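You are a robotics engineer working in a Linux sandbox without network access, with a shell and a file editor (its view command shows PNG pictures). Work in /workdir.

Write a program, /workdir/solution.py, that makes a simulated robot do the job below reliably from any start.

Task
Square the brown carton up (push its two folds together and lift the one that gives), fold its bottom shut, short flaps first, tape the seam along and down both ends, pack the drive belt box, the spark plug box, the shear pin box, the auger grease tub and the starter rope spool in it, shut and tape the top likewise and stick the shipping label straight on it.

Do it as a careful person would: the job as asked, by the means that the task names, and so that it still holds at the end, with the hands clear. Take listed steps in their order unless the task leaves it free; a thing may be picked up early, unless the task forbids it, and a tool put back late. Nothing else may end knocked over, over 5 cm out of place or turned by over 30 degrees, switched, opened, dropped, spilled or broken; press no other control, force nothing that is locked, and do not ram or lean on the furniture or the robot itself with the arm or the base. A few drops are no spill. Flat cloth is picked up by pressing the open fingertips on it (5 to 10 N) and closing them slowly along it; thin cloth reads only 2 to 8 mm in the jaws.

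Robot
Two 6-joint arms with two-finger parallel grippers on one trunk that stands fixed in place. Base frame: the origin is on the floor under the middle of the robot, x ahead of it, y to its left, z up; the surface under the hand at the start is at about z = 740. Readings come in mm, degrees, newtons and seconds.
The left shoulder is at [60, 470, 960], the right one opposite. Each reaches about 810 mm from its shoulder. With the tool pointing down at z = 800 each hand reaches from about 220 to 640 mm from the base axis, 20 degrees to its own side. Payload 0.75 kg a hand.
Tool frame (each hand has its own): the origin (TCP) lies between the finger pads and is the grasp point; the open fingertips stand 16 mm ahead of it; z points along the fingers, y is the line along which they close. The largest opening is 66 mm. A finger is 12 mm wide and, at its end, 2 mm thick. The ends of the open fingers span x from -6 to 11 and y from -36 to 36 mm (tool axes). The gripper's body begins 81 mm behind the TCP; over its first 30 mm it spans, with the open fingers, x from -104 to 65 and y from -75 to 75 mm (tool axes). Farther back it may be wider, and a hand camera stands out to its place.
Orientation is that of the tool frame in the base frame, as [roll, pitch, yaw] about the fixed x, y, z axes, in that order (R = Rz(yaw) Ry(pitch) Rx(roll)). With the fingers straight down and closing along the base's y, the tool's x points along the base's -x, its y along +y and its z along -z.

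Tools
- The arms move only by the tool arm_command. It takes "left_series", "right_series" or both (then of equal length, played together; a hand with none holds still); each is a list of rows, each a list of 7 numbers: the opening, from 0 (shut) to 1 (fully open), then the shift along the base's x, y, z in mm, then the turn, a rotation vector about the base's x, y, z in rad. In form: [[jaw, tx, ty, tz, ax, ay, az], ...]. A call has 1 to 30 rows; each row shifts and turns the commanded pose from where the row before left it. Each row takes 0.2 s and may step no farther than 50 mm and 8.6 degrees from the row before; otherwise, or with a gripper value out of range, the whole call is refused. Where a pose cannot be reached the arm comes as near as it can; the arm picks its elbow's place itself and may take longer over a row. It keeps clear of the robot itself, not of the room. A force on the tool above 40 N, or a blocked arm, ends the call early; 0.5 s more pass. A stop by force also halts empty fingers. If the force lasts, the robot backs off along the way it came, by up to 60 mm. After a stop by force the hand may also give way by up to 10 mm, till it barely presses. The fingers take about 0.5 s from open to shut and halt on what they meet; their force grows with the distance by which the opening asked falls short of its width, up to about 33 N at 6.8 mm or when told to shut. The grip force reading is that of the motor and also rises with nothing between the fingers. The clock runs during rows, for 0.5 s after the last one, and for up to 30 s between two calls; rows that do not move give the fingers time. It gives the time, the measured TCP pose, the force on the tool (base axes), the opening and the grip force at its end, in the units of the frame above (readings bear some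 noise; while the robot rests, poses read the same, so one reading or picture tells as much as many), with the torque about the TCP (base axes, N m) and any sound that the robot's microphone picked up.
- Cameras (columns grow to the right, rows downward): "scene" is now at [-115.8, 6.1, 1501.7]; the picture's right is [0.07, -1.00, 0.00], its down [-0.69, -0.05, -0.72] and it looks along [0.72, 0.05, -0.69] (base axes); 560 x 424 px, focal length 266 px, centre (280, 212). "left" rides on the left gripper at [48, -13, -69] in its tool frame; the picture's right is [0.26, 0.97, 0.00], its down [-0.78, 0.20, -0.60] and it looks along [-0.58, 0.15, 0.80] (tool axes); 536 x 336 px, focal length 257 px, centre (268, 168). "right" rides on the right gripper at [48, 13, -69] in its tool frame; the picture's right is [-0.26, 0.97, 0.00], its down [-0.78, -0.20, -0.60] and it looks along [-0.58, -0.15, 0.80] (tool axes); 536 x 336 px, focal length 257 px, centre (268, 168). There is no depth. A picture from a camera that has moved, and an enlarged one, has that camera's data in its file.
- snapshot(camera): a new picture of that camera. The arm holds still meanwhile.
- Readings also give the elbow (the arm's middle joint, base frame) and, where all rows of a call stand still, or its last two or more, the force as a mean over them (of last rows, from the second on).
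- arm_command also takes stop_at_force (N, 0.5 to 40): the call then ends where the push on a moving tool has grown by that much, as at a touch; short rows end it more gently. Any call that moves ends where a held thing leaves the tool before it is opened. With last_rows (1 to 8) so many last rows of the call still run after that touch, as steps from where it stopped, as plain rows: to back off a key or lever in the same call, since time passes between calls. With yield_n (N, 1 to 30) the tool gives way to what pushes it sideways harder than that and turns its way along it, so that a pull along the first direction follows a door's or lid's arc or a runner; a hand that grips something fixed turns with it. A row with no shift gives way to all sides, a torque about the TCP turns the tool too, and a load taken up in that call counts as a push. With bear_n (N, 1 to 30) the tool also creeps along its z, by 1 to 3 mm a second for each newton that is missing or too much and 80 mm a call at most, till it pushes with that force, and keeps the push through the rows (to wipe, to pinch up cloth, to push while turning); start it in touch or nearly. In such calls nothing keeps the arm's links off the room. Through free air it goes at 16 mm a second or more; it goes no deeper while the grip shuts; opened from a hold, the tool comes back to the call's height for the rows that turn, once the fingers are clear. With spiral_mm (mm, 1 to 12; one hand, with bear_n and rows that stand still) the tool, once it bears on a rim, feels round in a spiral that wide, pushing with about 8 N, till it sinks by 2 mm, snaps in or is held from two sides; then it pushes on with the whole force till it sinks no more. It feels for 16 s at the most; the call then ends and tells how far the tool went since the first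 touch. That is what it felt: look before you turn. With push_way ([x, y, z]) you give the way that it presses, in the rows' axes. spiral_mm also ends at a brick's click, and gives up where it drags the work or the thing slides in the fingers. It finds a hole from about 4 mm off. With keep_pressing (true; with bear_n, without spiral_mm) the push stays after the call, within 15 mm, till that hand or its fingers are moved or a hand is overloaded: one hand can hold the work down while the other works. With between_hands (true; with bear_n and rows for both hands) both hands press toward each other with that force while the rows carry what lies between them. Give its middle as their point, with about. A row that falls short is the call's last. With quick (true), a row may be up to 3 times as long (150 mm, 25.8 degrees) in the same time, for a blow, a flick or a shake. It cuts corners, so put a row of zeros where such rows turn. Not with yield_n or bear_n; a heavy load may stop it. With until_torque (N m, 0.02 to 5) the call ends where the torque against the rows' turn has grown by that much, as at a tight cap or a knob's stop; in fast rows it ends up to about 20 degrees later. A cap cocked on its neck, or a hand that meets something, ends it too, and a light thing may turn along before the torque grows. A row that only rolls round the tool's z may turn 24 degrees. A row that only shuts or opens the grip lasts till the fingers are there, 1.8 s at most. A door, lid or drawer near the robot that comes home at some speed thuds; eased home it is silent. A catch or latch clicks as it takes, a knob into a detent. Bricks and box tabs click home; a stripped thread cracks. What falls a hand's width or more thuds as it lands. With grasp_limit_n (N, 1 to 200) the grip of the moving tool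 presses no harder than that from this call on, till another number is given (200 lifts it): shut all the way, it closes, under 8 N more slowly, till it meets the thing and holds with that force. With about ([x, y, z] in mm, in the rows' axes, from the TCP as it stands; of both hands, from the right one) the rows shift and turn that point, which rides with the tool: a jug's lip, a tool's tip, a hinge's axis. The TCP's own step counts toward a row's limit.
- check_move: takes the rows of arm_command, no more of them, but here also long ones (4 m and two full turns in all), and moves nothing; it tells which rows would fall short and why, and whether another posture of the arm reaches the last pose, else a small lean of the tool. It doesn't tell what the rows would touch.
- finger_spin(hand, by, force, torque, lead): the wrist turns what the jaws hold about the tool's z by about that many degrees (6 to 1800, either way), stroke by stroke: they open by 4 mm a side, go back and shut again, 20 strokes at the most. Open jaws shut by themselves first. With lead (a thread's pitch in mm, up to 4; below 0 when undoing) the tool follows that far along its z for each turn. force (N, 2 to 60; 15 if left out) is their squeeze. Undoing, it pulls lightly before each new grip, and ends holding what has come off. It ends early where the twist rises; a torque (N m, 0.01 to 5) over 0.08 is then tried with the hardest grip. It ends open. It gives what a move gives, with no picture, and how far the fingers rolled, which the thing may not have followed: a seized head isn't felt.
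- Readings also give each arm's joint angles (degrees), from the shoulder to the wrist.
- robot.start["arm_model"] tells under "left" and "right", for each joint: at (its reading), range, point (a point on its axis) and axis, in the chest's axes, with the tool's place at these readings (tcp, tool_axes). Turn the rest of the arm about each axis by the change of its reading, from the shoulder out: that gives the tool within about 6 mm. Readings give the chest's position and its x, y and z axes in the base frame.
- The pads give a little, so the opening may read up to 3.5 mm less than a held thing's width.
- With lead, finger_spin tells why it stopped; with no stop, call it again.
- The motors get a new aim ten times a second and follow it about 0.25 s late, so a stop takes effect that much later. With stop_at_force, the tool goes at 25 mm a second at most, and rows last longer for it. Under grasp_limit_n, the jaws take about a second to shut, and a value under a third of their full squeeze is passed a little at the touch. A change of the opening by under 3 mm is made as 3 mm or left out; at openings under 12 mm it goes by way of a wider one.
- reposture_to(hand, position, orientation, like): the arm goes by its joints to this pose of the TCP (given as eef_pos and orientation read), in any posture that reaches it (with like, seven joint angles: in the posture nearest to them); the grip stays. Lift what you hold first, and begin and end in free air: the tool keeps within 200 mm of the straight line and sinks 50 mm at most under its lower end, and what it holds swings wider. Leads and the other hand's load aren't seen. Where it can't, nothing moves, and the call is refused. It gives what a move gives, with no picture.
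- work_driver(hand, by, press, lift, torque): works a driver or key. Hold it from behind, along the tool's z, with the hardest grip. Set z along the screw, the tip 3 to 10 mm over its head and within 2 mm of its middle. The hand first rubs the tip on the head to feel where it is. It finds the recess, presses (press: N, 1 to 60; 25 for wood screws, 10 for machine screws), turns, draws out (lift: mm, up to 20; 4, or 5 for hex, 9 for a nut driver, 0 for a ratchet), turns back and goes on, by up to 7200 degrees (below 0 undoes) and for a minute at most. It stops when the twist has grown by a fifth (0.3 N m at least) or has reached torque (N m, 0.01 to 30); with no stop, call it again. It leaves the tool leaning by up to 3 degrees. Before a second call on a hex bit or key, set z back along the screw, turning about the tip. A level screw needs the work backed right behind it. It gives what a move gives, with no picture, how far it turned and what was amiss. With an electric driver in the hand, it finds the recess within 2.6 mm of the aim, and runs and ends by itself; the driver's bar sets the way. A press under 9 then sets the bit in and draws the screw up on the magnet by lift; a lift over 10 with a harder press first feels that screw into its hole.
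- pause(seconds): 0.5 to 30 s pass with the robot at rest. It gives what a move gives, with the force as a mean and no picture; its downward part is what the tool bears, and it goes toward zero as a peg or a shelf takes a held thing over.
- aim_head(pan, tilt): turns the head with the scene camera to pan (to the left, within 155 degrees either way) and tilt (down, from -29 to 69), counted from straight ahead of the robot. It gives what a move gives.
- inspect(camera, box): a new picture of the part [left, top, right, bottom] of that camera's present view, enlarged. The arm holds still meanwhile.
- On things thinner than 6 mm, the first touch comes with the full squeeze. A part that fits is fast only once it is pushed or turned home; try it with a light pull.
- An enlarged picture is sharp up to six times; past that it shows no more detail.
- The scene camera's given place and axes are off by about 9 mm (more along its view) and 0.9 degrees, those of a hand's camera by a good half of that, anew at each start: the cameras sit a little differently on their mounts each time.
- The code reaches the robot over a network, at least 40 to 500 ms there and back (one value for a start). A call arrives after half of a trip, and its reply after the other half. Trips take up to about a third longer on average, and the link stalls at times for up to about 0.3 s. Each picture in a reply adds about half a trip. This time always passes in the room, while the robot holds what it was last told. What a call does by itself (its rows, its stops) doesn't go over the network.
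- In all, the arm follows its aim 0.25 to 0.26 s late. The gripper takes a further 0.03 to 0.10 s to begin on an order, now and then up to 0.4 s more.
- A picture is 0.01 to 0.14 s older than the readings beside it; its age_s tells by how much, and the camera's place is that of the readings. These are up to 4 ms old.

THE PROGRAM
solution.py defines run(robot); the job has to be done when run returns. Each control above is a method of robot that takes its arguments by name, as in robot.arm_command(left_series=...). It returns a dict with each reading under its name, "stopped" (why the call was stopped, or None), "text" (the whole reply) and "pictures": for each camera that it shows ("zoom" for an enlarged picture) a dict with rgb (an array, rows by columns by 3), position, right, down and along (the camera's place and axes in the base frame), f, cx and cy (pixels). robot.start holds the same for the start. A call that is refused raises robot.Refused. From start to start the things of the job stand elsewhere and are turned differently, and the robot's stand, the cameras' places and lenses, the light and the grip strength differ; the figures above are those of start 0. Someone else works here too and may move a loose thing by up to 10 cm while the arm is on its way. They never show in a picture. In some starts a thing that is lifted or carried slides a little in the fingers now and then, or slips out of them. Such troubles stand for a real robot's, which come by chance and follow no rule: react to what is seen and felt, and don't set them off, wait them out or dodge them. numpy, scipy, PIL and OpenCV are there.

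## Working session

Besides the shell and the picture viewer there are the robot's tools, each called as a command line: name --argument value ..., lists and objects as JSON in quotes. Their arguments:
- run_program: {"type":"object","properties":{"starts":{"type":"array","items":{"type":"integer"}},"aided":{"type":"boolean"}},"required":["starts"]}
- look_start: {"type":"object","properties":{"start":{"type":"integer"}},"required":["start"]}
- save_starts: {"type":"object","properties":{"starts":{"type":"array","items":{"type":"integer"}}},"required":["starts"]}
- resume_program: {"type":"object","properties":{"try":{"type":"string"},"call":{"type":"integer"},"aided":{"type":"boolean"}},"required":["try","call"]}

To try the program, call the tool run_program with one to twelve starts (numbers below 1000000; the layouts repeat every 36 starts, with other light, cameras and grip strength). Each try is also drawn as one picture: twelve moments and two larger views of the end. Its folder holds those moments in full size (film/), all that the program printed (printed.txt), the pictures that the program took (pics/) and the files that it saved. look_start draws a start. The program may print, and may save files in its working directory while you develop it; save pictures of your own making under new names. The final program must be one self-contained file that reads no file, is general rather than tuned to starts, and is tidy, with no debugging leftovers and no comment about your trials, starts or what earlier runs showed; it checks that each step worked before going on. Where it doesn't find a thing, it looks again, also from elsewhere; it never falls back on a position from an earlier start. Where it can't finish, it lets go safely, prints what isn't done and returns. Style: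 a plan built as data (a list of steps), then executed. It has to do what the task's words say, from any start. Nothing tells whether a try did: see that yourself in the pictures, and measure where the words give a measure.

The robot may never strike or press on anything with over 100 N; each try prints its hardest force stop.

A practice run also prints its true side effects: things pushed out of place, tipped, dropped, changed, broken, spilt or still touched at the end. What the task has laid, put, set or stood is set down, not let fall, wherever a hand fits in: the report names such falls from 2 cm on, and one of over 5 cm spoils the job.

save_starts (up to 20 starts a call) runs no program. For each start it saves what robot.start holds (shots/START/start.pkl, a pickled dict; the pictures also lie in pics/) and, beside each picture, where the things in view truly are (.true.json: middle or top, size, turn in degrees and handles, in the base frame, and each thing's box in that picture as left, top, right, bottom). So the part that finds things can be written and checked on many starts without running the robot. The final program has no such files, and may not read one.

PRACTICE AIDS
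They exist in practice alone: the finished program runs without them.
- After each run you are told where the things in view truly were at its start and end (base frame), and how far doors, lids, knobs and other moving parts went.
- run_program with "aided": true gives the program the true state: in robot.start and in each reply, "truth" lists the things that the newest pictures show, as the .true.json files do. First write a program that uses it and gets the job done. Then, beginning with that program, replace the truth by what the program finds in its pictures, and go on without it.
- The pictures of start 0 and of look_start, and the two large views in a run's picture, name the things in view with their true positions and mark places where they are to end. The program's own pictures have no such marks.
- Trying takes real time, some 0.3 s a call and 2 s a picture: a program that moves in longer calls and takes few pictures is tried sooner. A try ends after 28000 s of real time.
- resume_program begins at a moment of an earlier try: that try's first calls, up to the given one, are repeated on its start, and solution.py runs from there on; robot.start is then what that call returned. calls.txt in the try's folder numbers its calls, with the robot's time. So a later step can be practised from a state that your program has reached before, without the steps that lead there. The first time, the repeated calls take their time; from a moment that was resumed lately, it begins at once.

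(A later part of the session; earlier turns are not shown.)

```bash
cd /workdir; cat s2/h_plan.py; sed -n 1,420p s2/g_job.py
```

```text
# ---------------------------------------------------------------- the plan

Step = namedtuple('Step', 'title do is_done arguments tries relies_on', defaults=((), 3, ()))


def after(first, *steps):
    """A step, and others that rely on it: it is checked again whenever one of those runs into trouble."""
    return [first, *(step._replace(relies_on=(first,)) for step in steps)]


def slide(purpose, place, within):
    return Step(f'slide the carton into reach {purpose}', Job.slide_to, Job.is_at, (place, within), 5)


def spread(end):
    return Step(f'spread the long {end} flaps', Job.spread_long_flaps, Job.long_flaps_are_spread)


def shut(end):
    return [Step(f'fold the short {end} flaps down', Job.crease_short_flaps, Job.short_flaps_stay_down),
            Step(f'fold the long {end} flaps', Job.fold_long_flaps, Job.long_flaps_are_folded)]


def tape(end):
    return [*after(slide(f'to start taping its {end}', START_PLACE, 12),
                   Step('take the tape gun', Job.take_gun, Job.holds_gun),
                   Step(f'tape the {end} from one end', Job.tape, Job.is_taped, ('start',), 4)),
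            *after(slide(f'to finish taping its {end}', FINISH_PLACE, 24),
                   Step(f'tape the {end} to the other end', Job.tape, Job.is_taped, ('finish',), 4)),
            Step('put the tape gun back', Job.put_gun_back, Job.has_left_gun)]


PLAN = [Step('calibrate the arms and cameras', Job.calibrate, Job.is_calibrated),
        Step('look over the bench', Job.find_everything, Job.knows_the_bench),
        Step('make room for the carton', Job.put_a_good_aside, Job.goods_are_at_hand, tries=14),
        *after(Step('draw the flat carton into reach', Job.drag_flat_carton, Job.lies_to_hand, tries=6),
               Step('square the carton up', Job.square_up, Job.is_squared)),
        Step('stand it bottom up', Job.stand_up, Job.stands),
        *after(slide('to fold its bottom', FOLDING_PLACE, 16),
               Step('fold the short bottom flaps in', Job.fold_short_flaps_in, Job.short_flaps_are_in),
               spread('bottom'),
               *shut('bottom')),
        *tape('bottom'),
        Step('turn the carton over', Job.turn_over, Job.is_upright, relies_on=(slide('to turn it over', FINISH_PLACE, 24),)),
        *after(slide('to pack it', PACKING_PLACE, 14),
               spread('top'),
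               *(Step(f'pack the {name}', Job.pack, Job.is_packed, (i,), 4) for i, (name, *_) in enumerate(GOODS)),
               *shut('top')),
        *tape('top'),
        *after(Step('slide the carton into reach to label it', Job.slide_to, Job.can_be_labelled, (LABELLING_PLACE, 15), 5),
               Step('take the label', Job.take_label, Job.holds_label)),
        Step('lay the label on the carton', Job.lay_label, Job.label_is_on),
        Step('press the label on', Job.press_label, Job.label_is_pressed)]


def attempt(title, action, *arguments):
    """Tells whether an action went through without trouble."""
    try:
        action(*arguments)
    except Stuck as trouble:
        print(f'Trouble as I {title}: {trouble}.')
        return False
    return True


def carry_out(job, step):
    """Tries a step until its check holds; tells whether it does."""
    for _ in range(step.tries):
        if step.is_done(job, *step.arguments):
            return True
        if not attempt(step.title, step.do, job, *step.arguments):
            attempt('draw back', job.recover)
            for earlier in step.relies_on:
                if not step.is_done(job, *step.arguments):
                    carry_out(job, earlier)
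    return step.is_done(job, *step.arguments)


def run(robot):
    job = Job(robot)
    for i, step in enumerate(PLAN):
        if not carry_out(job, step):
            attempt('let go', job.let_go)
            print('Not done:', '; '.join(step.title for step in PLAN[i:]))
            return
    print('The carton is packed, taped and labelled.')


# ---------------------------------------------------------------- the job

# Places (x, y, heading) where both arms can do their part.
FLAT_PLACE = (370, 45, 90)
FOLDING_PLACE = (348, -25, 136)
PACKING_PLACE = (345, 8, 136)
START_PLACE = (346, 102, 125)  # for the tape's start
FINISH_PLACE = (392, -62, 155)  # for the tape's finish
LABELLING_PLACE = (358, 20, 124)
TURNING_PLACE = (395, 70, 92)  # of the diagonal about which the carton is turned over

END = HALF[0] + ROLLER  # the roller's middle when it bears on an end wall
TOP = ROLLER + BOARD / 2
ON_HANDLE = tip_pose(vec(-196.5, 33.5, -16), axes(-Z, -Y))

# The roller's strokes: its middle (x, z) over the seam, how far the handle leans back, and its push (N) ahead and down.
STROKES = {
    'start': [(-END - 40, 20, 50, 0, 0), (-END - 15, -32, 57, 0, 0), (-END, -32, 57, 11, 0), (-END, -18, 57, 11, 0),
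              (-END, 2, 57, 11, 0), (-END + 3, 30, 50, 0, 0), (-97, 34, 36, 0, 0), (-100, TOP, 32, 2, 9), (-50, TOP, 22, 2, 9),
              (-4, TOP, 15, 2, 9), (-30, 50, 20, 0, 0), (-70, 90, 35, 0, 0)],
    'finish': [(-50, 70, 0, 0, 0), (-50, TOP + 5, 0, 0, 0), (-45, TOP, 0, 2, 9), (20, TOP, -5, 2, 9), (60, TOP, -20, 2, 9),
               (105, TOP, -34, 2, 9), (108, 36, -36, 0, 0), (END + 18, 30, -48, 0, 0), (END + 14, -2, -58, 0, 0),
               (END, -2, -58, -16, 0), (END, -23, -58, -19, 0), (END, -43, -58, -19, 0), (END + 20, -35, -50, 0, 0),
               (END + 25, 0, -35, 0, 0), (END + 25, 50, -25, 0, 0), (END - 10, 90, -20, 0, 0)]}
LABEL_PLACES = [level(0, y, 3, yaw) for y in (-30, 30) for yaw in (180, 0)]
PINCH = -42 * X  # where the fingertips hold the label
LABEL_TILTS = (20, 27, 14, 34)  # by which they bend its end up


def on_flap(carton, side, key, face, sway, edgewise):
    """Shut fingertips on a flap's outer (1) or inner (-1) face; the key is (flap angle, way from its crease, lean)."""
    angle, reach, lean = key
    along, out, _ = carton.wall(side).R.T
    point = carton.flap(side, angle) @ vec(0, face * (6 if edgewise else 3), reach)
    return tip_pose(point, turn(out, sway) @ axes(leaning(-out, lean), -along if edgewise else out))


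def on_corner(carton, corner, depth, gap, lean):
    """Open fingers astride one of the carton's upright edges, each on one wall."""
    out = carton.rim.R @ unit([*corner, 0])
    point = carton.rim @ vec(*(HALF * corner + [corner[1] * SHORT / 2 * cos(carton.shear), 0]), -depth)
    return tip_pose(point + out * (gap - OPENING / 2), axes(leaning(-out, lean), np.cross(Z, out)))


def both_rolls(cost, path):
    return [(cost, path), (cost, [pose.rolled() for pose in path])]


class Job(Eyes):
    """The steps of the job, and the checks that tell whether they are done."""

    def __init__(self, robot):
        super().__init__(robot)
        self.done = set()
        self.label = None  # where it sticks, in the frame of the carton's rim

    # -------------------------------------------- getting there and back

    def approach(self, choice, openings=None, watched=None):
        """Brings the hands to the starts of their chosen ways, makes sure that the work is still there, and gives the paths."""
        self.rig.travel({hand: way.postures[0] for hand, way in choice.items()}, self.obstacles(), openings)
        self.rig.settle({hand: way.path[0] for hand, way in choice.items()}, 3)
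        shift = self.check_place(watched, next(iter(choice))) if watched else Pose(0 * Z)
        return {hand: [shift @ pose for pose in way.path] for hand, way in choice.items()}

    def approach_to(self, thing, variants, openings, touched=None, enough=12.0):
        """Chooses how the hands will work on a thing, and approaches it."""
        openings = openings if isinstance(openings, dict) else dict.fromkeys(HANDS, openings)
        choice = self.rig.choose(variants, self.obstacles(thing), thing.blocks() if touched is None else touched, openings, enough)
        return self.approach(choice, openings, thing)

    def move_through(self, paths, part, **how):
        self.rig.move({hand: path[part] for hand, path in paths.items()}, **how)

    def stand_back_and_look(self, expected):
        self.carton = expected
        self.park()
        self.find_carton()

    def draw_back(self, hand):
        self.rig.arms[hand].aim = None
        if np.abs(self.rig.joints(hand) - HOME).max() > 5:
            pose = self.rig.pose(hand)
            with suppress(Stuck):
                self.rig.move({hand: [pose.backed(15).shifted(10 * Z), pose.backed(45).shifted(45 * Z)]})

    def recover(self):
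        """Draws the hands back from a step that went wrong, frees them of the gun and looks at everything anew."""
        if self.holds_gun() and self.rig.width('right') < 10:
            self.gun.grip = None
            self.rig.arms['right'].unload()
        pinching = {hand: 30 for hand, arm in self.rig.arms.items() if arm.opening < 1 < self.rig.width(hand) and not len(arm.held)}
        if pinching:
            self.rig.grip(pinching)
        for hand in sorted(HANDS, reverse=True):
            self.draw_back(hand)
        self.park()
        if self.carton:
            self.find_carton()
            self.let_go()
            self.find_things()

    def let_go(self):
        """Puts the gun back, if it is in the hand, and takes the hands clear."""
        if self.holds_gun():
            self.put_gun_back()
        self.park()

    def calibrate(self):
        self.rig.travel(dict.fromkeys(HANDS, HOME), UNSEEN)
        self.cameras.calibrate()
        self.done.add('calibrated')

    def is_calibrated(self):
        return 'calibrated' in self.done

    def knows_the_bench(self):
        return all(thing.pose for thing in (self.gun, self.feeder, *self.goods))

    # -------------------------------------------- the goods

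    def pick_ways(self, hand, good, grip):
        """Ways to take a good with a grip; a box that is met a little askew comes into line as the jaws shut."""
        if good.is_round:
            stances = [(0, yaw, 0) for yaw in range(0, 360, 20)]
        else:
            stances = [(0.4 * abs(skew) + 0.025 * sway ** 2, yaw + skew, sway)
                       for yaw in (0, 180) for skew in (0, -12, 12, -24, 24) for sway in (0, -12, 12, -22, 22)]
        options = []
        for cost, yaw, sway in stances:
            down = level(*good.pose.p, good.pose.yaw + yaw) @ Pose(max(0, OPENING / 2 * abs(sin(sway)) - 9) * Z, turn(X, sway)) @ grip
            options.append((cost, [down.backed(30).shifted(45 * Z), down.backed(35), down, down.shifted(55 * Z)]))
        return self.rig.ways(hand, options, self.obstacles(good), good.blocks(), self.opening_for(good), 10)

    @staticmethod
    def opening_for(good):
        return min(OPENING, good.size[1] + 30)

    @staticmethod
    def grip_on(good, lean):
        return tip_pose(vec(5 * sin(lean), 0, 9 + 6 * abs(sin(lean)) - good.size[2] / 2), axes(leaning(X, lean), Y))

    def plan_transfer(self, hand, good, targets, leans, into=None):
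        """The best grip, way to pick and way to put, for taking a good to one of some (cost, pose) targets."""
        best = np.inf, None
        blocks, touched, rise = self.obstacles(good, into), into.blocks() if into else [], 185 if into else 60
        for lean in leans:
            grip = self.grip_on(good, lean)
            picks = self.pick_ways(hand, good, grip)
            if not picks or picks[0].score + 0.1 * abs(lean) - 10 > best[0]:
                continue
            options = [(cost, [(target @ grip).shifted(rise * Z), target @ grip]) for cost, target in targets]
            puts = self.rig.ways(hand, options, blocks, touched, good.size[1] + 10, 10)
            if puts and picks[0].score + puts[0].score + 0.1 * abs(lean) < best[0]:
                best = picks[0].score + puts[0].score + 0.1 * abs(lean), (grip, picks[0], puts[0])
        return best[1]

    def transfer(self, hand, good, grip, pick, put):
        """Takes a good from one place to another; if it cannot be set down there, it goes back to where it lay."""
        rig, arm = self.rig, self.rig.arms[hand]
        _, near, down, lifted = self.approach({hand: pick}, {hand: self.opening_for(good)}, good)[hand]
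        rig.move({hand: near})
        rig.settle({hand: near})
        rig.move({hand: down}, step=12)
        rig.settle({hand: down}, 3.5)
        rig.grip({hand: 0})
        if not any(-7 < rig.width(hand) - side < 9 for side in good.size[1:]):
            rig.grip({hand: self.opening_for(good)})
            raise Stuck(f'the jaws have missed the {good.name}')
        good.pose, arm.held = None, np.c_[grip.inv() @ good.outline(), np.full(len(good.outline()), 2)]
        try:
            rig.move({hand: lifted}, step=15)
            self.set_down(hand, good, grip, put)
        except Stuck:
            if len(arm.held):
                self.draw_back(hand)
                self.set_down(hand, good, grip, pick._replace(path=[lifted, down], postures=pick.postures[::-1]))
            raise

    def set_down(self, hand, good, grip, way):
        rig, arm = self.rig, self.rig.arms[hand]
        above, down = self.approach({hand: way})[hand]
        rig.settle({hand: above}, 1.5)
        if rig.width(hand) < min(good.size) - 9:
            arm.unload()
            raise Stuck(f'the {good.name} has slipped out')
        rig.move({hand: down.shifted(15 * Z)}, step=15)
        rig.move({hand: down}, step=6, rest=1)
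        rig.grip({hand: min(OPENING, good.size[1] + 10)})
        good.pose = down @ grip.inv()
        arm.unload()
        rig.move({hand: above}, step=15)

    def is_at_hand(self, good):
        """Whether a good lies clear of the work on the carton, where the left hand can take it for packing."""
        return ((good.pose @ good.outline())[:, 1].min() > 315
                and all(self.pick_ways('left', good, self.grip_on(good, lean)) for lean in (-21, 0)))

    def goods_are_at_hand(self):
        return all(good.pose and self.is_at_hand(good) for good in self.goods)

    def spots_for(self, good, hand, spots, z):
        """Poses for a good on free spots, lying along the arm's reach, with costs that favour room around it."""
        others, targets = self.obstacles(good, self.carton), []
        for x, y, cost in spots:
            pose = level(x, y, z + good.size[2] / 2 + 1, azimuth(vec(x, y, 0) - SHOULDER[hand]))
            room = min(block.distance(pose @ good.outline()).min() for block in others)
            if room > 20 and self.cameras.bench.distance(pose.p) < -15:
                targets += [(cost + 0.4 * max(0, 50 - room), stance) for stance in (pose, pose.rolled())]
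        return sorted(targets, key=lambda target: target[0])[:16]

    def put_a_good_aside(self):
        """Moves one good to the left of the bench; one that is too far off goes first onto the flat carton."""
        if not self.knows_the_bench():
            self.find_things()
        waiting = [good for good in self.goods if not self.is_at_hand(good)]
        aside = [(x, y, 0.04 * (545 - y) + 0.02 * abs(x - 430)) for x, y in grid(range(290, 600, 15), (360, 385, 430, 455, 480, 520, 545))]
        halfway = [(x, y, 0.03 * abs(y - 40)) for x, y in grid(range(280, 440, 25), range(-50, 100, 25))
                   if self.carton.blocks()[0].distance(vec(x, y, TABLE + 5) + 50 * grid((-1, 1), (-1, 1), [0])).max() < 0]
        moves = [('left', good, aside, TABLE) for good in sorted(waiting, key=lambda good: -good.pose.p[1])]
        moves += [('right', good, halfway, FLAT_TOP) for good in waiting if good.pose.p[0] > 470]
        for hand, good, spots, z in moves:
            plan = self.plan_transfer(hand, good, self.spots_for(good, hand, spots, z), (0, -20, 20, -35, 35, -50, 50, -62, 62))
            if plan:
                self.transfer(hand, good, *plan)
                self.park(hand)
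                return self.find_things()
        if waiting:
            raise Stuck('no good can be reached')

    def is_packed(self, index):
        return self.goods[index].packed

    def pack(self, index):
        good, rim = self.goods[index], self.carton.rim
        self.find(good)
        if good.packed:
            return
        x, y = good.slot
        sway = 16 * np.sign(y)
        low = Pose(0 * Z, turn(X, sway)) @ good.outline()
        slot = rim @ Pose([x, y, FLOOR + 2 - low[:, 2].min() - rim.p[2]], turn(X, sway))
        plan = self.plan_transfer('left', good, [(0, slot), (0, slot.rolled())], (0, -8, 8, -15, 15, -21, 21, -27, 27), self.carton)
        if plan is None:
            raise Stuck(f'there is no way to pack the {good.name}')
        self.transfer('left', good, *plan)
        self.stand_back_and_look(self.carton)
        good.packed = self.shows_in_carton(good)

    # -------------------------------------------- setting the carton up

    def is_at(self, place, within=12):
        x, y, yaw = place
        return length(self.carton.middle[:2] - [x, y]) < within and abs(wrap(self.carton.rim.yaw - yaw)) < within / 3

    def lies_to_hand(self):
        return not self.carton.is_flat or self.is_at(FLAT_PLACE, 20)

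    def drag_flat_carton(self):
        """Both hands press on the flat carton and draw it to its place, or as far toward it as they can."""
        start, goal = level(*self.carton.middle[:2], FLAT_TOP, self.carton.rim.yaw), level(*FLAT_PLACE[:2], FLAT_TOP, FLAT_PLACE[2])
        others, outline = self.obstacles(self.carton)[1:], grid(np.linspace(-187, 187, 9), np.linspace(-127, 127, 7), [-5])
        variants = []
        for share, lead in itertools.product((1, 0.6, 0.3), (1, 2.5, 0.4)):
            steps = [Pose(start.toward(goal, t ** (1 / lead) * share).p, start.toward(goal, t ** lead * share).R)
                     for t in np.linspace(0, 1, 6)]
            room = [min(block.distance(step @ outline).min() for block in others) for step in steps]
            if min(room) < min(8, room[0] - 2):
                continue
            variant = {hand: [] for hand in HANDS}
            for (hand, side), lean, closing in itertools.product(zip(HANDS, (1, -1)), (15, 30), (X, Y)):
                spot = steps[3].R.T @ vec(-25, 85 * side, 0)
                path = [tip_pose(step @ spot, axes(leaning(-side * Y, lean), closing)) for step in steps]
                variant[hand] += both_rolls(30 * (1 - share) + 0.1 * lean, [path[0].shifted(40 * Z), *path, path[-1].shifted(40 * Z)])
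            variants.append(variant)
        paths = self.approach_to(self.carton, variants, 0)
        down = dict.fromkeys(HANDS, -12 * Z)
        self.move_through(paths, 1, step=10)
        self.rig.press(down)
        self.move_through(paths, slice(2, -1), step=8, push=down)
        self.move_through(paths, -1, step=10)
        end = paths['left'][-2].p + paths['right'][-2].p - paths['left'][1].p - paths['right'][1].p
        turned = azimuth(paths['left'][-2].p - paths['right'][-2].p) - azimuth(paths['left'][1].p - paths['right'][1].p)
        middle = (paths['left'][1].p + paths['right'][1].p) / 2
        self.stand_back_and_look(self.carton.at(self.carton.rim.turned(Z, turned, middle).shifted(end / 2)))

    def is_squared(self):
        return 62 < self.carton.shear < 110

    def square_up(self):
        """The left hand backs one fold; the right pushes the other toward it and lifts it, past square, as card springs back."""
        rig, u, shear = self.rig, self.carton.rim.R[:, 0], self.carton.shear
        backed_fold = vec(*self.carton.middle[:2], TABLE) + (LONG + SHORT * cos(shear)) / 2 * u

        def backing(point, lean):
            return tip_pose(point, axes(leaning(-u, lean), u))

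        def hooking(point, lean):
            R = axes(leaning(u, lean), u)
            return tip_pose(point + OPENING / 2 * R[:, 1], R)

        free_fold = backed_fold - (LONG + SHORT * cos(shear)) * u + SHORT * (sin(shear) - sin(2)) * Z
        beside = {'left': backing(backed_fold + 11 * u, 25), 'right': hooking(free_fold - 16 * u, 13)}
        above = (40 + SHORT * sin(shear)) * Z
        self.approach_to(self.carton, [{h: [(0, [p.shifted(above), p])] for h, p in beside.items()}], {'left': 0, 'right': OPENING})
        rig.move(beside, step=12)
        rig.press(dict.fromkeys(HANDS, -4 * Z), 2)
        rig.move({'right': rig.pose('right').shifted(8 * Z)}, rest=2)
        rig.move({'right': rig.pose('right').shifted(22 * u)}, step=6, push={'left': -3 * Z - 8 * u, 'right': 8 * u})
        back, hook = rig.tip('left'), rig.pose('right') @ vec(0, -OPENING / 2, TIP)

        def slide(angle):
            return -np.interp(angle, [50, 86], [0, 100]) * u

        def lifted(angle):
            point = hook + SHORT * (u * (cos(shear) - cos(angle)) + Z * (sin(angle) - sin(shear))) + slide(angle)
            return hooking(point, np.interp(angle, [12, 90], [13, 25]))

        for angle, force in ((6, 14), (11, 24), (22, 10), (35, 7), (50, 5), (68, 5), (86, 5)):
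            if angle > shear:
                diagonal = unit(u * (LONG + SHORT * cos(angle)) - Z * SHORT * sin(angle))
                backer = backing(back + slide(angle) + np.interp(angle, [35, 86], [0, 10]) * Z, np.interp(angle, [35, 75], [25, 36]))
                rig.move({'left': backer, 'right': lifted(angle)}, step=8, rest=4 * (force > 20),
                         push={'left': -force * (diagonal @ u) * u, 'right': force * diagonal})
        rig.press({'right': 4 * u - 14 * Z}, 2)
        rig.move({'left': [rig.pose('left').shifted(70 * u + 30 * Z), rig.pose('left').shifted(130 * u + 170 * Z)]})
        for angle in (95, 105, 120, 135):
            rig.move({'right': lifted(angle)}, step=8, push={'right': 4 * u * (angle < 110) - 14 * Z})
        rig.wait(1)
        rig.move({'right': [lifted(angle) for angle in (120, 105, 90, 78)]}, step=12, push={'right': NO_FORCE})
        rig.move({'right': rig.pose('right').shifted(-20 * u + 50 * Z)})
        self.stand_back_and_look(Carton.lying(backed_fold + slide(86) - (LONG + SHORT * cos(85)) / 2 * u, azimuth(u), 85))

    def stands(self):
        return self.carton.stands

    def stand_up(self):
        """The right hand takes the upper bottom flap and tips the carton onto its open top flaps."""
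        rig, carton = self.rig, self.carton
        start = carton.pose
        u, _, out = start.R.T
        crease = carton.flap(3, carton.flaps[3])
        options = []
        for slant, half_turn in itertools.product((35, 25, 45), (180, 0)):
            grip = tip_pose(crease @ (56 * Z), axes(-out * cos(slant) + u * sin(slant), Z))
            bent = grip.turned(u, 10, crease.p).turned(u, 10)
            goal = level(*FOLDING_PLACE[:2], ON_FLAPS - WALL / 2, FOLDING_PLACE[2] + half_turn)
            swing = wrap(goal.yaw - start.yaw)
            stations = [Pose([*(start.p + share * (goal.p - start.p))[:2], TABLE + z], turn(Z, part * swing) @ turn(u, tilt) @ start.R)
                        for tilt, part, z, share in ((20, 0, 125, 0), (45, 0.1, 170, 0), (70, 0.45, 185, 0.4), (90, 1, 170, 1))]
            carried = [station @ start.inv() @ grip for station in (*stations, goal)]
            options += both_rolls(0.2 * abs(slant - 35), [bent.backed(45).shifted(40 * Z), bent.backed(45), bent, *carried, carried[-1].backed(50)])
        path = self.approach_to(self.carton, [{'right': options}], 56, touched=[])['right']
        rig.move({'right': path[1]})
        rig.settle({'right': path[1]})
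        rig.move({'right': path[2]}, step=15)
        rig.grip({'right': 0})
        if not 0.8 < rig.width('right') < 8:
            rig.grip({'right': 56})
            raise Stuck('the jaws have missed the flap')
        rig.move({'right': path[3:-2]}, step=20)
        rig.move({'right': path[-2]}, step=10, push={'right': -3 * Z})
        rig.grip({'right': 40})
        rig.move({'right': path[-1]})
        self.stand_back_and_look(carton.at(level(*FOLDING_PLACE[:2], ON_FLAPS, FOLDING_PLACE[2])))

    def slide_to(self, place, _within):
        goal = level(*place[:2], self.carton.rim.p[2], place[2])
        if np.abs(self.carton.flaps[list(SHORT_SIDES)]).max() < 20:
            self.lead_by_flap(goal)
        else:
            self.push_by_corners(goal)

    def lead_by_flap(self, goal):
        """One hand pinches a standing short flap and leads the carton over the bench."""
        rig, carton = self.rig, self.carton
        variants = []
        for hand, side, share in itertools.product(HANDS, SHORT_SIDES, (1, 0.5)):
            flaps = [carton.at(carton.rim.toward(goal, t)).flap(side, carton.flaps[side]) for t in np.linspace(0, share, 7)]
            options = []
            for lean in (0, -20, 20):
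                path = [flap @ tip_pose(45 * Z, axes(leaning(X, lean), Y)) for flap in flaps]
                options += both_rolls(30 * (1 - share) + 0.2 * abs(lean), [path[0].shifted(60 * Z), *path, path[-1].shifted(60 * Z)])
            variants.append({hand: options})
        (hand, path), = self.approach_to(carton, variants, 50).items()
        rig.move({hand: path[1]}, step=15)
        rig.grip({hand: 0})
        rig.move({hand: path[2:-1]}, step=15)
        rig.settle({hand: path[-2]})
        rig.grip({hand: 30})
        rig.move({hand: path[-1]})
        self.stand_back_and_look(carton.at(path[-2] @ path[1].inv() @ carton.rim))

    def push_by_corners(self, goal):
        """Both hands take two opposite corners between their fingers; with the gun in the right, the left pushes one alone."""
        carton, alone = self.carton, self.holds_gun()
        depth = 65 if carton.rim.p[2] > UPRIGHT + 30 else 45
        shift, spin = goal.p - carton.rim.p, np.radians(wrap(goal.yaw - carton.rim.yaw))
        variants = []
        for share, corner in itertools.product((1, 0.6), grid((-1, 1), (-1, 1))):
            steps = [carton.at(carton.rim.toward(goal, t)) for t in np.linspace(0, share, 5)]
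            lever = steps[2].rim.R @ vec(*(HALF * corner), 0)
            wobble = alone * abs(np.cross(lever, shift)[2] - 105 ** 2 * spin) / (length(shift) + 1)
            if lever @ (shift if alone else -Y) > 0 or wobble > 70:
                continue
            variants.append({hand: [option for lean in (45, 33, 22, 58) for option in both_rolls(
                25 * (1 - share) + 0.1 * abs(lean - 45) + 0.3 * wobble,
                [on_corner(carton, own, depth - 50, 55, lean), on_corner(carton, own, depth, 25, lean),
                 *(on_corner(step, own, depth, 0, lean) for step in steps),
                 on_corner(steps[-1], own, depth, 25, lean), on_corner(steps[-1], own, depth - 50, 55, lean)])]
                for hand, own in zip(HANDS, [corner] if alone else [corner, -corner])})
        paths = self.approach_to(carton, variants, OPENING, touched=[])
        self.move_through(paths, 1, step=20)
        self.rig.settle({hand: path[1] for hand, path in paths.items()})
        self.move_through(paths, slice(2, -2), step=10)
        self.move_through(paths, slice(-2, None), step=20)
        self.stand_back_and_look(carton.at(paths['left'][-3] @ paths['left'][2].inv() @ carton.rim))
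```

```bash
cd /workdir; sed -n 420,722p s2/g_job.py
```

```text
    def is_upright(self):
        return self.carton.stands and self.carton.rim.p[2] < UPRIGHT + 15

    def turn_over(self):
        """Both hands clamp two opposite corners and roll the carton about the diagonal between them."""
        rig, carton, depth = self.rig, self.carton, 82
        start = carton.rim @ level(0, 0, -depth, -azimuth(HALF))
        end = level(*TURNING_PLACE[:2], UPRIGHT - WALL + depth + 1, TURNING_PLACE[2])
        top = Pose([*end.p[:2], TABLE + 200], end.R)
        keys = [(start.shifted(70 * Z), 0, 40, 60), (start, 0, 40, 25), (start, 0, 40, 0), (start.shifted(40 * Z), 0, 40, 0), (top, 0, 30, 0)]
        keys += [(top, roll, 0, 0) for roll in range(0, 181, 30)]
        keys += [(end.shifted(40 * Z), 180, -28, 0), (end, 180, -28, 0), (end.shifted(15 * Z), 180, -28, 40), (end.shifted(120 * Z), 180, -28, 70)]
        signs = {'left': 1, 'right': -1}

        def clamp(hand, way, frame, roll, tilt, gap):
            out, tilt = signs[hand] * X, min(tilt, 22) if hand == 'left' else tilt
            grip = tip_pose(signs[hand] * vec(length(HALF) - 31 + gap, 11.7, 0), axes(leaning(-out, 90 - tilt), np.cross(out, Z)))
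            return frame @ Pose(0 * Z, turn(X, way * roll)) @ grip

        variants = [{hand: [(0, [clamp(hand, way, *key) for key in keys])] for hand in HANDS} for way in (1, -1)]
        paths = self.approach_to(self.carton, variants, OPENING, touched=[])
        self.move_through(paths, 1, step=20)
        rig.settle({hand: path[1] for hand, path in paths.items()})
        self.move_through(paths, 2, step=8)

        def carry(i, deeper, **how):
            inward = {hand: -signs[hand] * keys[i][0].R[:, 0] for hand in HANDS}
            rig.move({h: paths[h][i].shifted(deeper * inward[h]) for h in HANDS}, push={h: 12 * inward[h] for h in HANDS}, **how)
            return np.mean([(rig.pose(h).p - paths[h][i].p) @ inward[h] for h in HANDS])

        deeper = 0
        for _ in range(3):
            before, deeper = deeper, carry(2, deeper, rest=3)
            if deeper - before < 1.5:
                break
        if deeper > 16:
            raise Stuck('the hands find no hold on the corners')
        for i in range(3, len(keys) - 2):
            carry(i, deeper, step=14)
        self.move_through(paths, -2, step=8)
        self.move_through(paths, -1)
        turned = carton.at(end @ Pose(0 * Z, turn(X, 180)) @ start.inv() @ carton.rim).from_other_end()
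        self.stand_back_and_look(turned.at(level(*turned.rim.p[:2], UPRIGHT, turned.rim.yaw)).facing_left())

    # -------------------------------------------- the flaps

    def reach_for_flaps(self, sides, keys, face, edgewise):
        """Brings each hand to one of two opposite flaps, and gives their paths through the keys that lie ahead of them."""
        carton = self.carton
        carton.shear = 90
        first = face * min(face * carton.flaps[list(sides)])
        keys = [(first - face * 18, 108, keys[0][2]), (first - face * 18, 60, keys[0][2]),
                *itertools.dropwhile(lambda key: face * key[0] < face * first, keys)]
        variant = {hand: [option for sway in (0, -5, 5, -10, 10, -20, 20) for option in both_rolls(
            0.2 * abs(sway), [on_flap(carton, side, key, face, sway, edgewise) for key in keys])[:2 - edgewise]]
            for hand, side in zip(HANDS, sides)}
        return self.approach_to(carton, [variant], 0, carton.panels(without=sides)), [face * key[0] for key in keys]

    def bend_flaps(self, sides, keys, face, edgewise, hold, rest):
        """Leads two flaps through some keys and holds them at the farthest for some seconds, so that their creases set."""
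        paths, angles = self.reach_for_flaps(sides, keys, face, edgewise)
        farthest = np.argmax(angles) + 1
        self.carton.flaps[list(sides)] = rest
        self.move_through(paths, slice(1, farthest), step=12)
        self.rig.wait(hold)
        self.move_through(paths, slice(farthest, None), step=15)
        self.stand_back_and_look(self.carton)

    def long_flaps_are_spread(self):
        return self.carton.flaps[list(LONG_SIDES)].max() < -9

    def spread_long_flaps(self):
        """Makes room between them for the gripper."""
        keys = [(-10, 55, 25), (-25, 52, 25), (-45, 50, 25), (-20, 60, 25), (-10, 110, 25)]
        self.bend_flaps((3, 1), keys, -1, True, 3, -17)

    def short_flaps_are_in(self):
        return self.carton.flaps[list(SHORT_SIDES)].min() > 33

    def fold_short_flaps_in(self):
        """Between the long flaps, still standing, they wedge the walls square."""
        keys = [(0, 60, 15), (30, 58, 15), (60, 58, 15), (90, 52, 15), (100, 47, 15), (60, 55, 22), (15, 105, 22)]
        self.bend_flaps(SHORT_SIDES, keys, 1, False, 1, 50)

    def short_flaps_stay_down(self):
        return self.carton.flaps[list(SHORT_SIDES)].min() > 76

    def crease_short_flaps(self):
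        """Bends them well past level, so that they stay down and the long flaps can pass over their edges."""
        keys = [(0, 60, 15), (35, 58, 15), (70, 55, 15), (100, 55, 15), (120, 55, 8), (135, 55, 3), (149, 55, 0),
                (130, 50, 5), (90, 45, 15), (20, 100, 15)]
        self.bend_flaps(SHORT_SIDES, keys, 1, True, 9, 87)

    def long_flaps_are_folded(self):
        return self.carton.flaps[list(LONG_SIDES)].min() > 38

    def fold_long_flaps(self):
        keys = [(0, 55, 45), (15, 55, 45), (30, 55, 45), (45, 52, 45), (60, 50, 45), (75, 48, 42), (94, 48, 42), (40, 60, 45), (10, 110, 45)]
        self.bend_flaps((3, 1), keys, 1, False, 5, 53)

    # -------------------------------------------- the tape

    def holds_gun(self):
        return self.gun.grip is not None

    def has_left_gun(self):
        return self.gun.grip is None

    @staticmethod
    def drooping(grip, angles):
        """The tool's way while the gun's head rests on the bench and its handle swings in the jaws."""
        return [grip.shifted(190 * (grip.R[:, 0] * (1 - cos(angle)) + Z * sin(angle))) for angle in angles]

    def take_gun(self):
        """Lifts the handle in an eased grip, so that it swings until its end bears against the palm, and then grips it hard."""
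        rig, arm = self.rig, self.rig.arms['right']
        self.find(self.gun)
        options = []
        for skew in (0, -4, 4, -8, 8, -12, 12, -16, 16):
            grip = (self.gun.pose @ ON_HANDLE).turned(Z, skew)
            options.append((0.5 * abs(skew), [grip.shifted(80 * Z), grip, *self.drooping(grip, (10, 20, 30, 40, 50, 60))]))
        path = self.approach_to(self.gun, [{'right': options}], 50, enough=6)['right']
        rig.move({'right': path[1]}, step=15)
        rig.settle({'right': path[1]}, 1.5)
        rig.grip({'right': 0})
        if not 14 < rig.width('right') < 28:
            rig.grip({'right': 50})
            raise Stuck('the jaws have missed the handle')
        self.gun.pose, self.gun.taken_at, self.gun.grip = None, path[1], GUN_GRIP
        arm.load, arm.held = 4.5, placed(GUN_GRIP.inv(), GUN_BALLS)
        rig.limit_grip('right', 12)
        try:
            rig.move({'right': path[2:]}, step=15, rest=2)
        finally:
            rig.limit_grip('right', 200)
        rig.move({'right': path[-1].shifted(80 * Z)})
        self.park('right')
        self.find_gun_in_hand()

    def put_gun_back(self):
        rig, arm, grip = self.rig, self.rig.arms['right'], self.gun.taken_at
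        arc = self.drooping(grip, (55, 40, 30, 20, 10, 0))
        rig.travel({'right': inverse('right', arc[0].shifted(80 * Z), 1)}, self.obstacles())
        rig.move({'right': arc[:4]}, step=15)
        arm.load = 2.0
        rig.move({'right': arc[4:]}, step=10)
        rig.grip({'right': 50})
        self.gun.pose, self.gun.grip = grip @ ON_HANDLE.inv(), None
        arm.unload()
        rig.move({'right': grip.shifted(110 * Z)})
        self.park('right')
        self.find(self.gun)

    def rolling(self, x, z, lean):
        """The tool's pose for the roller's middle at (x, z) over the seam; the handle leans back by so much."""
        gun = Pose([x, -2, z], np.column_stack([-Z, -X, Y]) @ turn(Z, -lean))
        return self.carton.rim @ gun @ self.gun.grip

    def roll(self, poses, stroke):
        """Takes the gun through a stroke, steering its roller back where a push bends it off.

        Gives the number of rips heard before the roller bears on the top: tape is drawn off only once its end has taken.
        """
        rig, grip, along = self.rig, self.gun.grip, self.carton.rim.R[:, 0]
        drift, rips, rig.sounds = 0 * Z, [], ''
        for gun, (*_, ahead, down) in zip(poses, stroke):
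            if down:
                rips.append(rig.sounds.count('rip'))
            if not ahead:
                rig.move({'right': gun @ grip}, step=12)
                drift = 0 * Z
                continue
            rig.move({'right': gun.shifted(-drift) @ grip}, step=5, push={'right': ahead * along - down * Z}, rest=1)
            normal, miss = Z if down else along, (rig.pose('right') @ grip.inv()).p - gun.p
            drift = drift + 0.6 * (miss - normal * (miss @ normal))
        return rips[0]

    def is_taped(self, part):
        return part in self.carton.taped

    def tape(self, part):
        """The left hand holds the carton down while the right rolls on the tape's start or its finish."""
        if not self.holds_gun():
            self.take_gun()
        self.find_gun_in_hand()
        rig, carton, rim, stroke = self.rig, self.carton, self.carton.rim, STROKES[part]
        if part == 'start':
            holds = [(0.2 * abs(lean - 30), [rim @ tip_pose(vec(45, 0, z), axes(leaning(-X, lean), Y)) for z in (85, 3)])
                     for lean in (30, 20, 40)]
        else:
            holds = [(0.1 * abs(lean - 50), [(rim @ tip_pose(vec(-30, -55, z), axes(leaning(heading(way), lean), heading(way + 90)))).backed(back)
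                                             for z, back in ((45, 50), (20, 0), (4, 0))])
                     for lean in (50, 38, 62) for way in (145, 125, 105, 90)]
        rolls = [(0.5 * abs(more), [self.rolling(x, z, lean + more) for x, z, lean, *_ in stroke]) for more in (0, -4, 4, -8, 8)]
        openings = {'left': OPENING if part == 'start' else 0, 'right': 0}
        choice = rig.choose([{'left': [option for hold in holds for option in both_rolls(*hold)], 'right': rolls}],
                            self.obstacles(carton), carton.panels(without=range(4)), openings, 10)
        hold = self.approach({'left': choice['left']}, openings, carton)['left']
        rig.move({'left': hold[1:]}, step=10)
        rig.bear_down('left', 28)
        carton.flaps[:] = 90
        strokes = [pose @ self.gun.grip.inv() for pose in self.approach({'right': choice['right']})['right']]
        self.find_gun_in_hand()
        rips_on_wall = self.roll(strokes, stroke)
        self.park('right')
        rig.move({'left': hold[-2::-1]}, step=15)
        self.stand_back_and_look(carton)
        if not self.tape_lies(part) or part == 'start' and rips_on_wall < 2:
            raise Stuck('the tape has not taken all along')
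        self.carton.taped.append(part)
        self.carton.flaps[:] = 90

    # -------------------------------------------- the label

    def laying(self, grip):
        """Ways to set the hanging end of a label on the top, let the rest down after it and draw the fingers out."""
        def hinged(tool, angle, back=0, up=0):
            return tool.shifted(vec(99 * (1 - cos(angle)) - back, 0, 99 * sin(angle) + up))

        keys = [(36, 0, 40), (36,), (25,), (14,), (4,), (4, 0, 5), (4, 30, 5), (4, 60, 50)]
        return [(0.3 * abs(tilt - 20), [self.carton.rim @ place @ hinged(grip.turned(Y, tilt, PINCH), *key) for key in keys])
                for place in LABEL_PLACES for tilt in LABEL_TILTS]

    def peeling(self):
        """Ways to peel the label off, by (skew, roll) of the fingers in its plane, that let it be laid where the carton stands."""
        options, blocks, panels = [], self.obstacles(self.carton), self.carton.blocks()
        for skew, roll in itertools.product((0, -12, 12, -24, 24), (0, 180)):
            grip = tip_pose(PINCH, axes(heading(skew), Z)).rolled(roll)
            lays = self.rig.ways('right', self.laying(grip), blocks, panels, 0, 12)
            for tilt in LABEL_TILTS if lays and lays[0].margin > 5 else ():
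                path = [grip.turned(Y, tilt, PINCH).shifted(vec(x, 0, z)) for x, z in ((-43, 50), (-38, 3), (0, 0), (-3, 15), (-18, 110))]
                options.append((0.3 * abs(tilt - 20) + 0.3 * abs(skew) + lays[0].score, [self.feeder.pose @ pose for pose in path]))
        return options

    def can_be_labelled(self, *place):
        ways = self.rig.ways('right', self.peeling(), self.obstacles(self.feeder), self.feeder.blocks(), 24, 12)
        return bool(ways) and ways[0].score < -10 or self.is_at(*place)

    def holds_label(self):
        return self.feeder.grip is not None

    def take_label(self):
        """Pinches the end that stands out from the feeder, and peels the label off."""
        rig = self.rig
        self.find(self.feeder)
        path = self.approach_to(self.feeder, [{'right': self.peeling()}], 24)['right']
        rig.move({'right': path[1]}, step=15)
        rig.settle({'right': path[1]})
        rig.move({'right': path[2]}, step=8)
        rig.grip({'right': 0})
        rig.move({'right': path[3]}, step=5)
        rig.move({'right': path[4]}, step=10)
        if self.label_waits('right'):
            raise Stuck('the jaws have missed the label')
        grip = self.feeder.pose.inv() @ path[2]
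        self.feeder.grip = grip.turned(Y, -np.degrees(np.arctan(grip.R[0, 1] / grip.R[2, 1])), PINCH)
        rig.arms['right'].held = placed(self.feeder.grip.inv(), grid([40], (-35, 0, 35), (-50, 0), [8]))

    def show_label(self):
        """Lets the label hang straight down before the scene camera, to see how it sits in the jaws."""
        grip, options = self.feeder.grip, []
        for x, y in grid((300, 340, 380), (-240, -280, -200)):
            facing = heading(azimuth(self.cameras.scene.place.p - vec(x, y, 0)))
            hanging = Pose([x, y, TABLE + 150], np.column_stack([-Z, np.cross(Z, facing), facing]))
            options.append((0.02 * abs(x - 300) + 0.02 * abs(y + 240), [hanging @ grip]))
        self.approach(self.rig.choose([{'right': options}], self.obstacles(), [], {'right': 0}))
        self.find_label_in_hand()

    def label_is_on(self):
        return self.label is not None

    def lay_label(self):
        rig = self.rig
        self.show_label()
        path = self.approach_to(self.carton, [{'right': self.laying(self.feeder.grip)}], 0)['right']
        rig.move({'right': path[1:5]}, step=6)
        rig.arms['right'].unload()
        rig.move({'right': path[5]}, jaws={'right': 12}, rest=4)
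        rig.move({'right': path[6]}, step=5)
        rig.move({'right': path[7]}, step=10)
        self.stand_back_and_look(self.carton)
        self.label = self.find_label()

    def label_is_pressed(self):
        return 'label pressed' in self.done and abs(wrap(self.label.yaw, 180)) < 10

    def press_label(self):
        """Dabs the label down all over, from its middle outward."""
        label, dabs = self.carton.rim @ self.label, (0, 22, 44, -22, -44)
        variants = [{hand: [option for lean in (0, -15, 15, -30, 30) for option in both_rolls(0.2 * abs(lean), [
            label @ tip_pose(vec(x, 0, z), axes(leaning(X, lean), Y)) for x, z in ((0, 50), *((x, 0) for x in dabs), (dabs[-1], 50))])]}
            for hand in HANDS]
        (hand, path), = self.approach_to(self.carton, variants, 44).items()
        for pose in path[1:-1]:
            self.rig.move({hand: pose.shifted(8 * Z)}, step=15)
            self.rig.move({hand: pose}, step=4, push={hand: -9 * Z}, rest=3)
            self.rig.move({hand: pose.shifted(8 * Z)}, step=4)
        self.rig.move({hand: path[-1]})
        self.stand_back_and_look(self.carton)
        if self.find_label() is None:
            raise Stuck('the label has come off')
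        self.done.add('label pressed')
```

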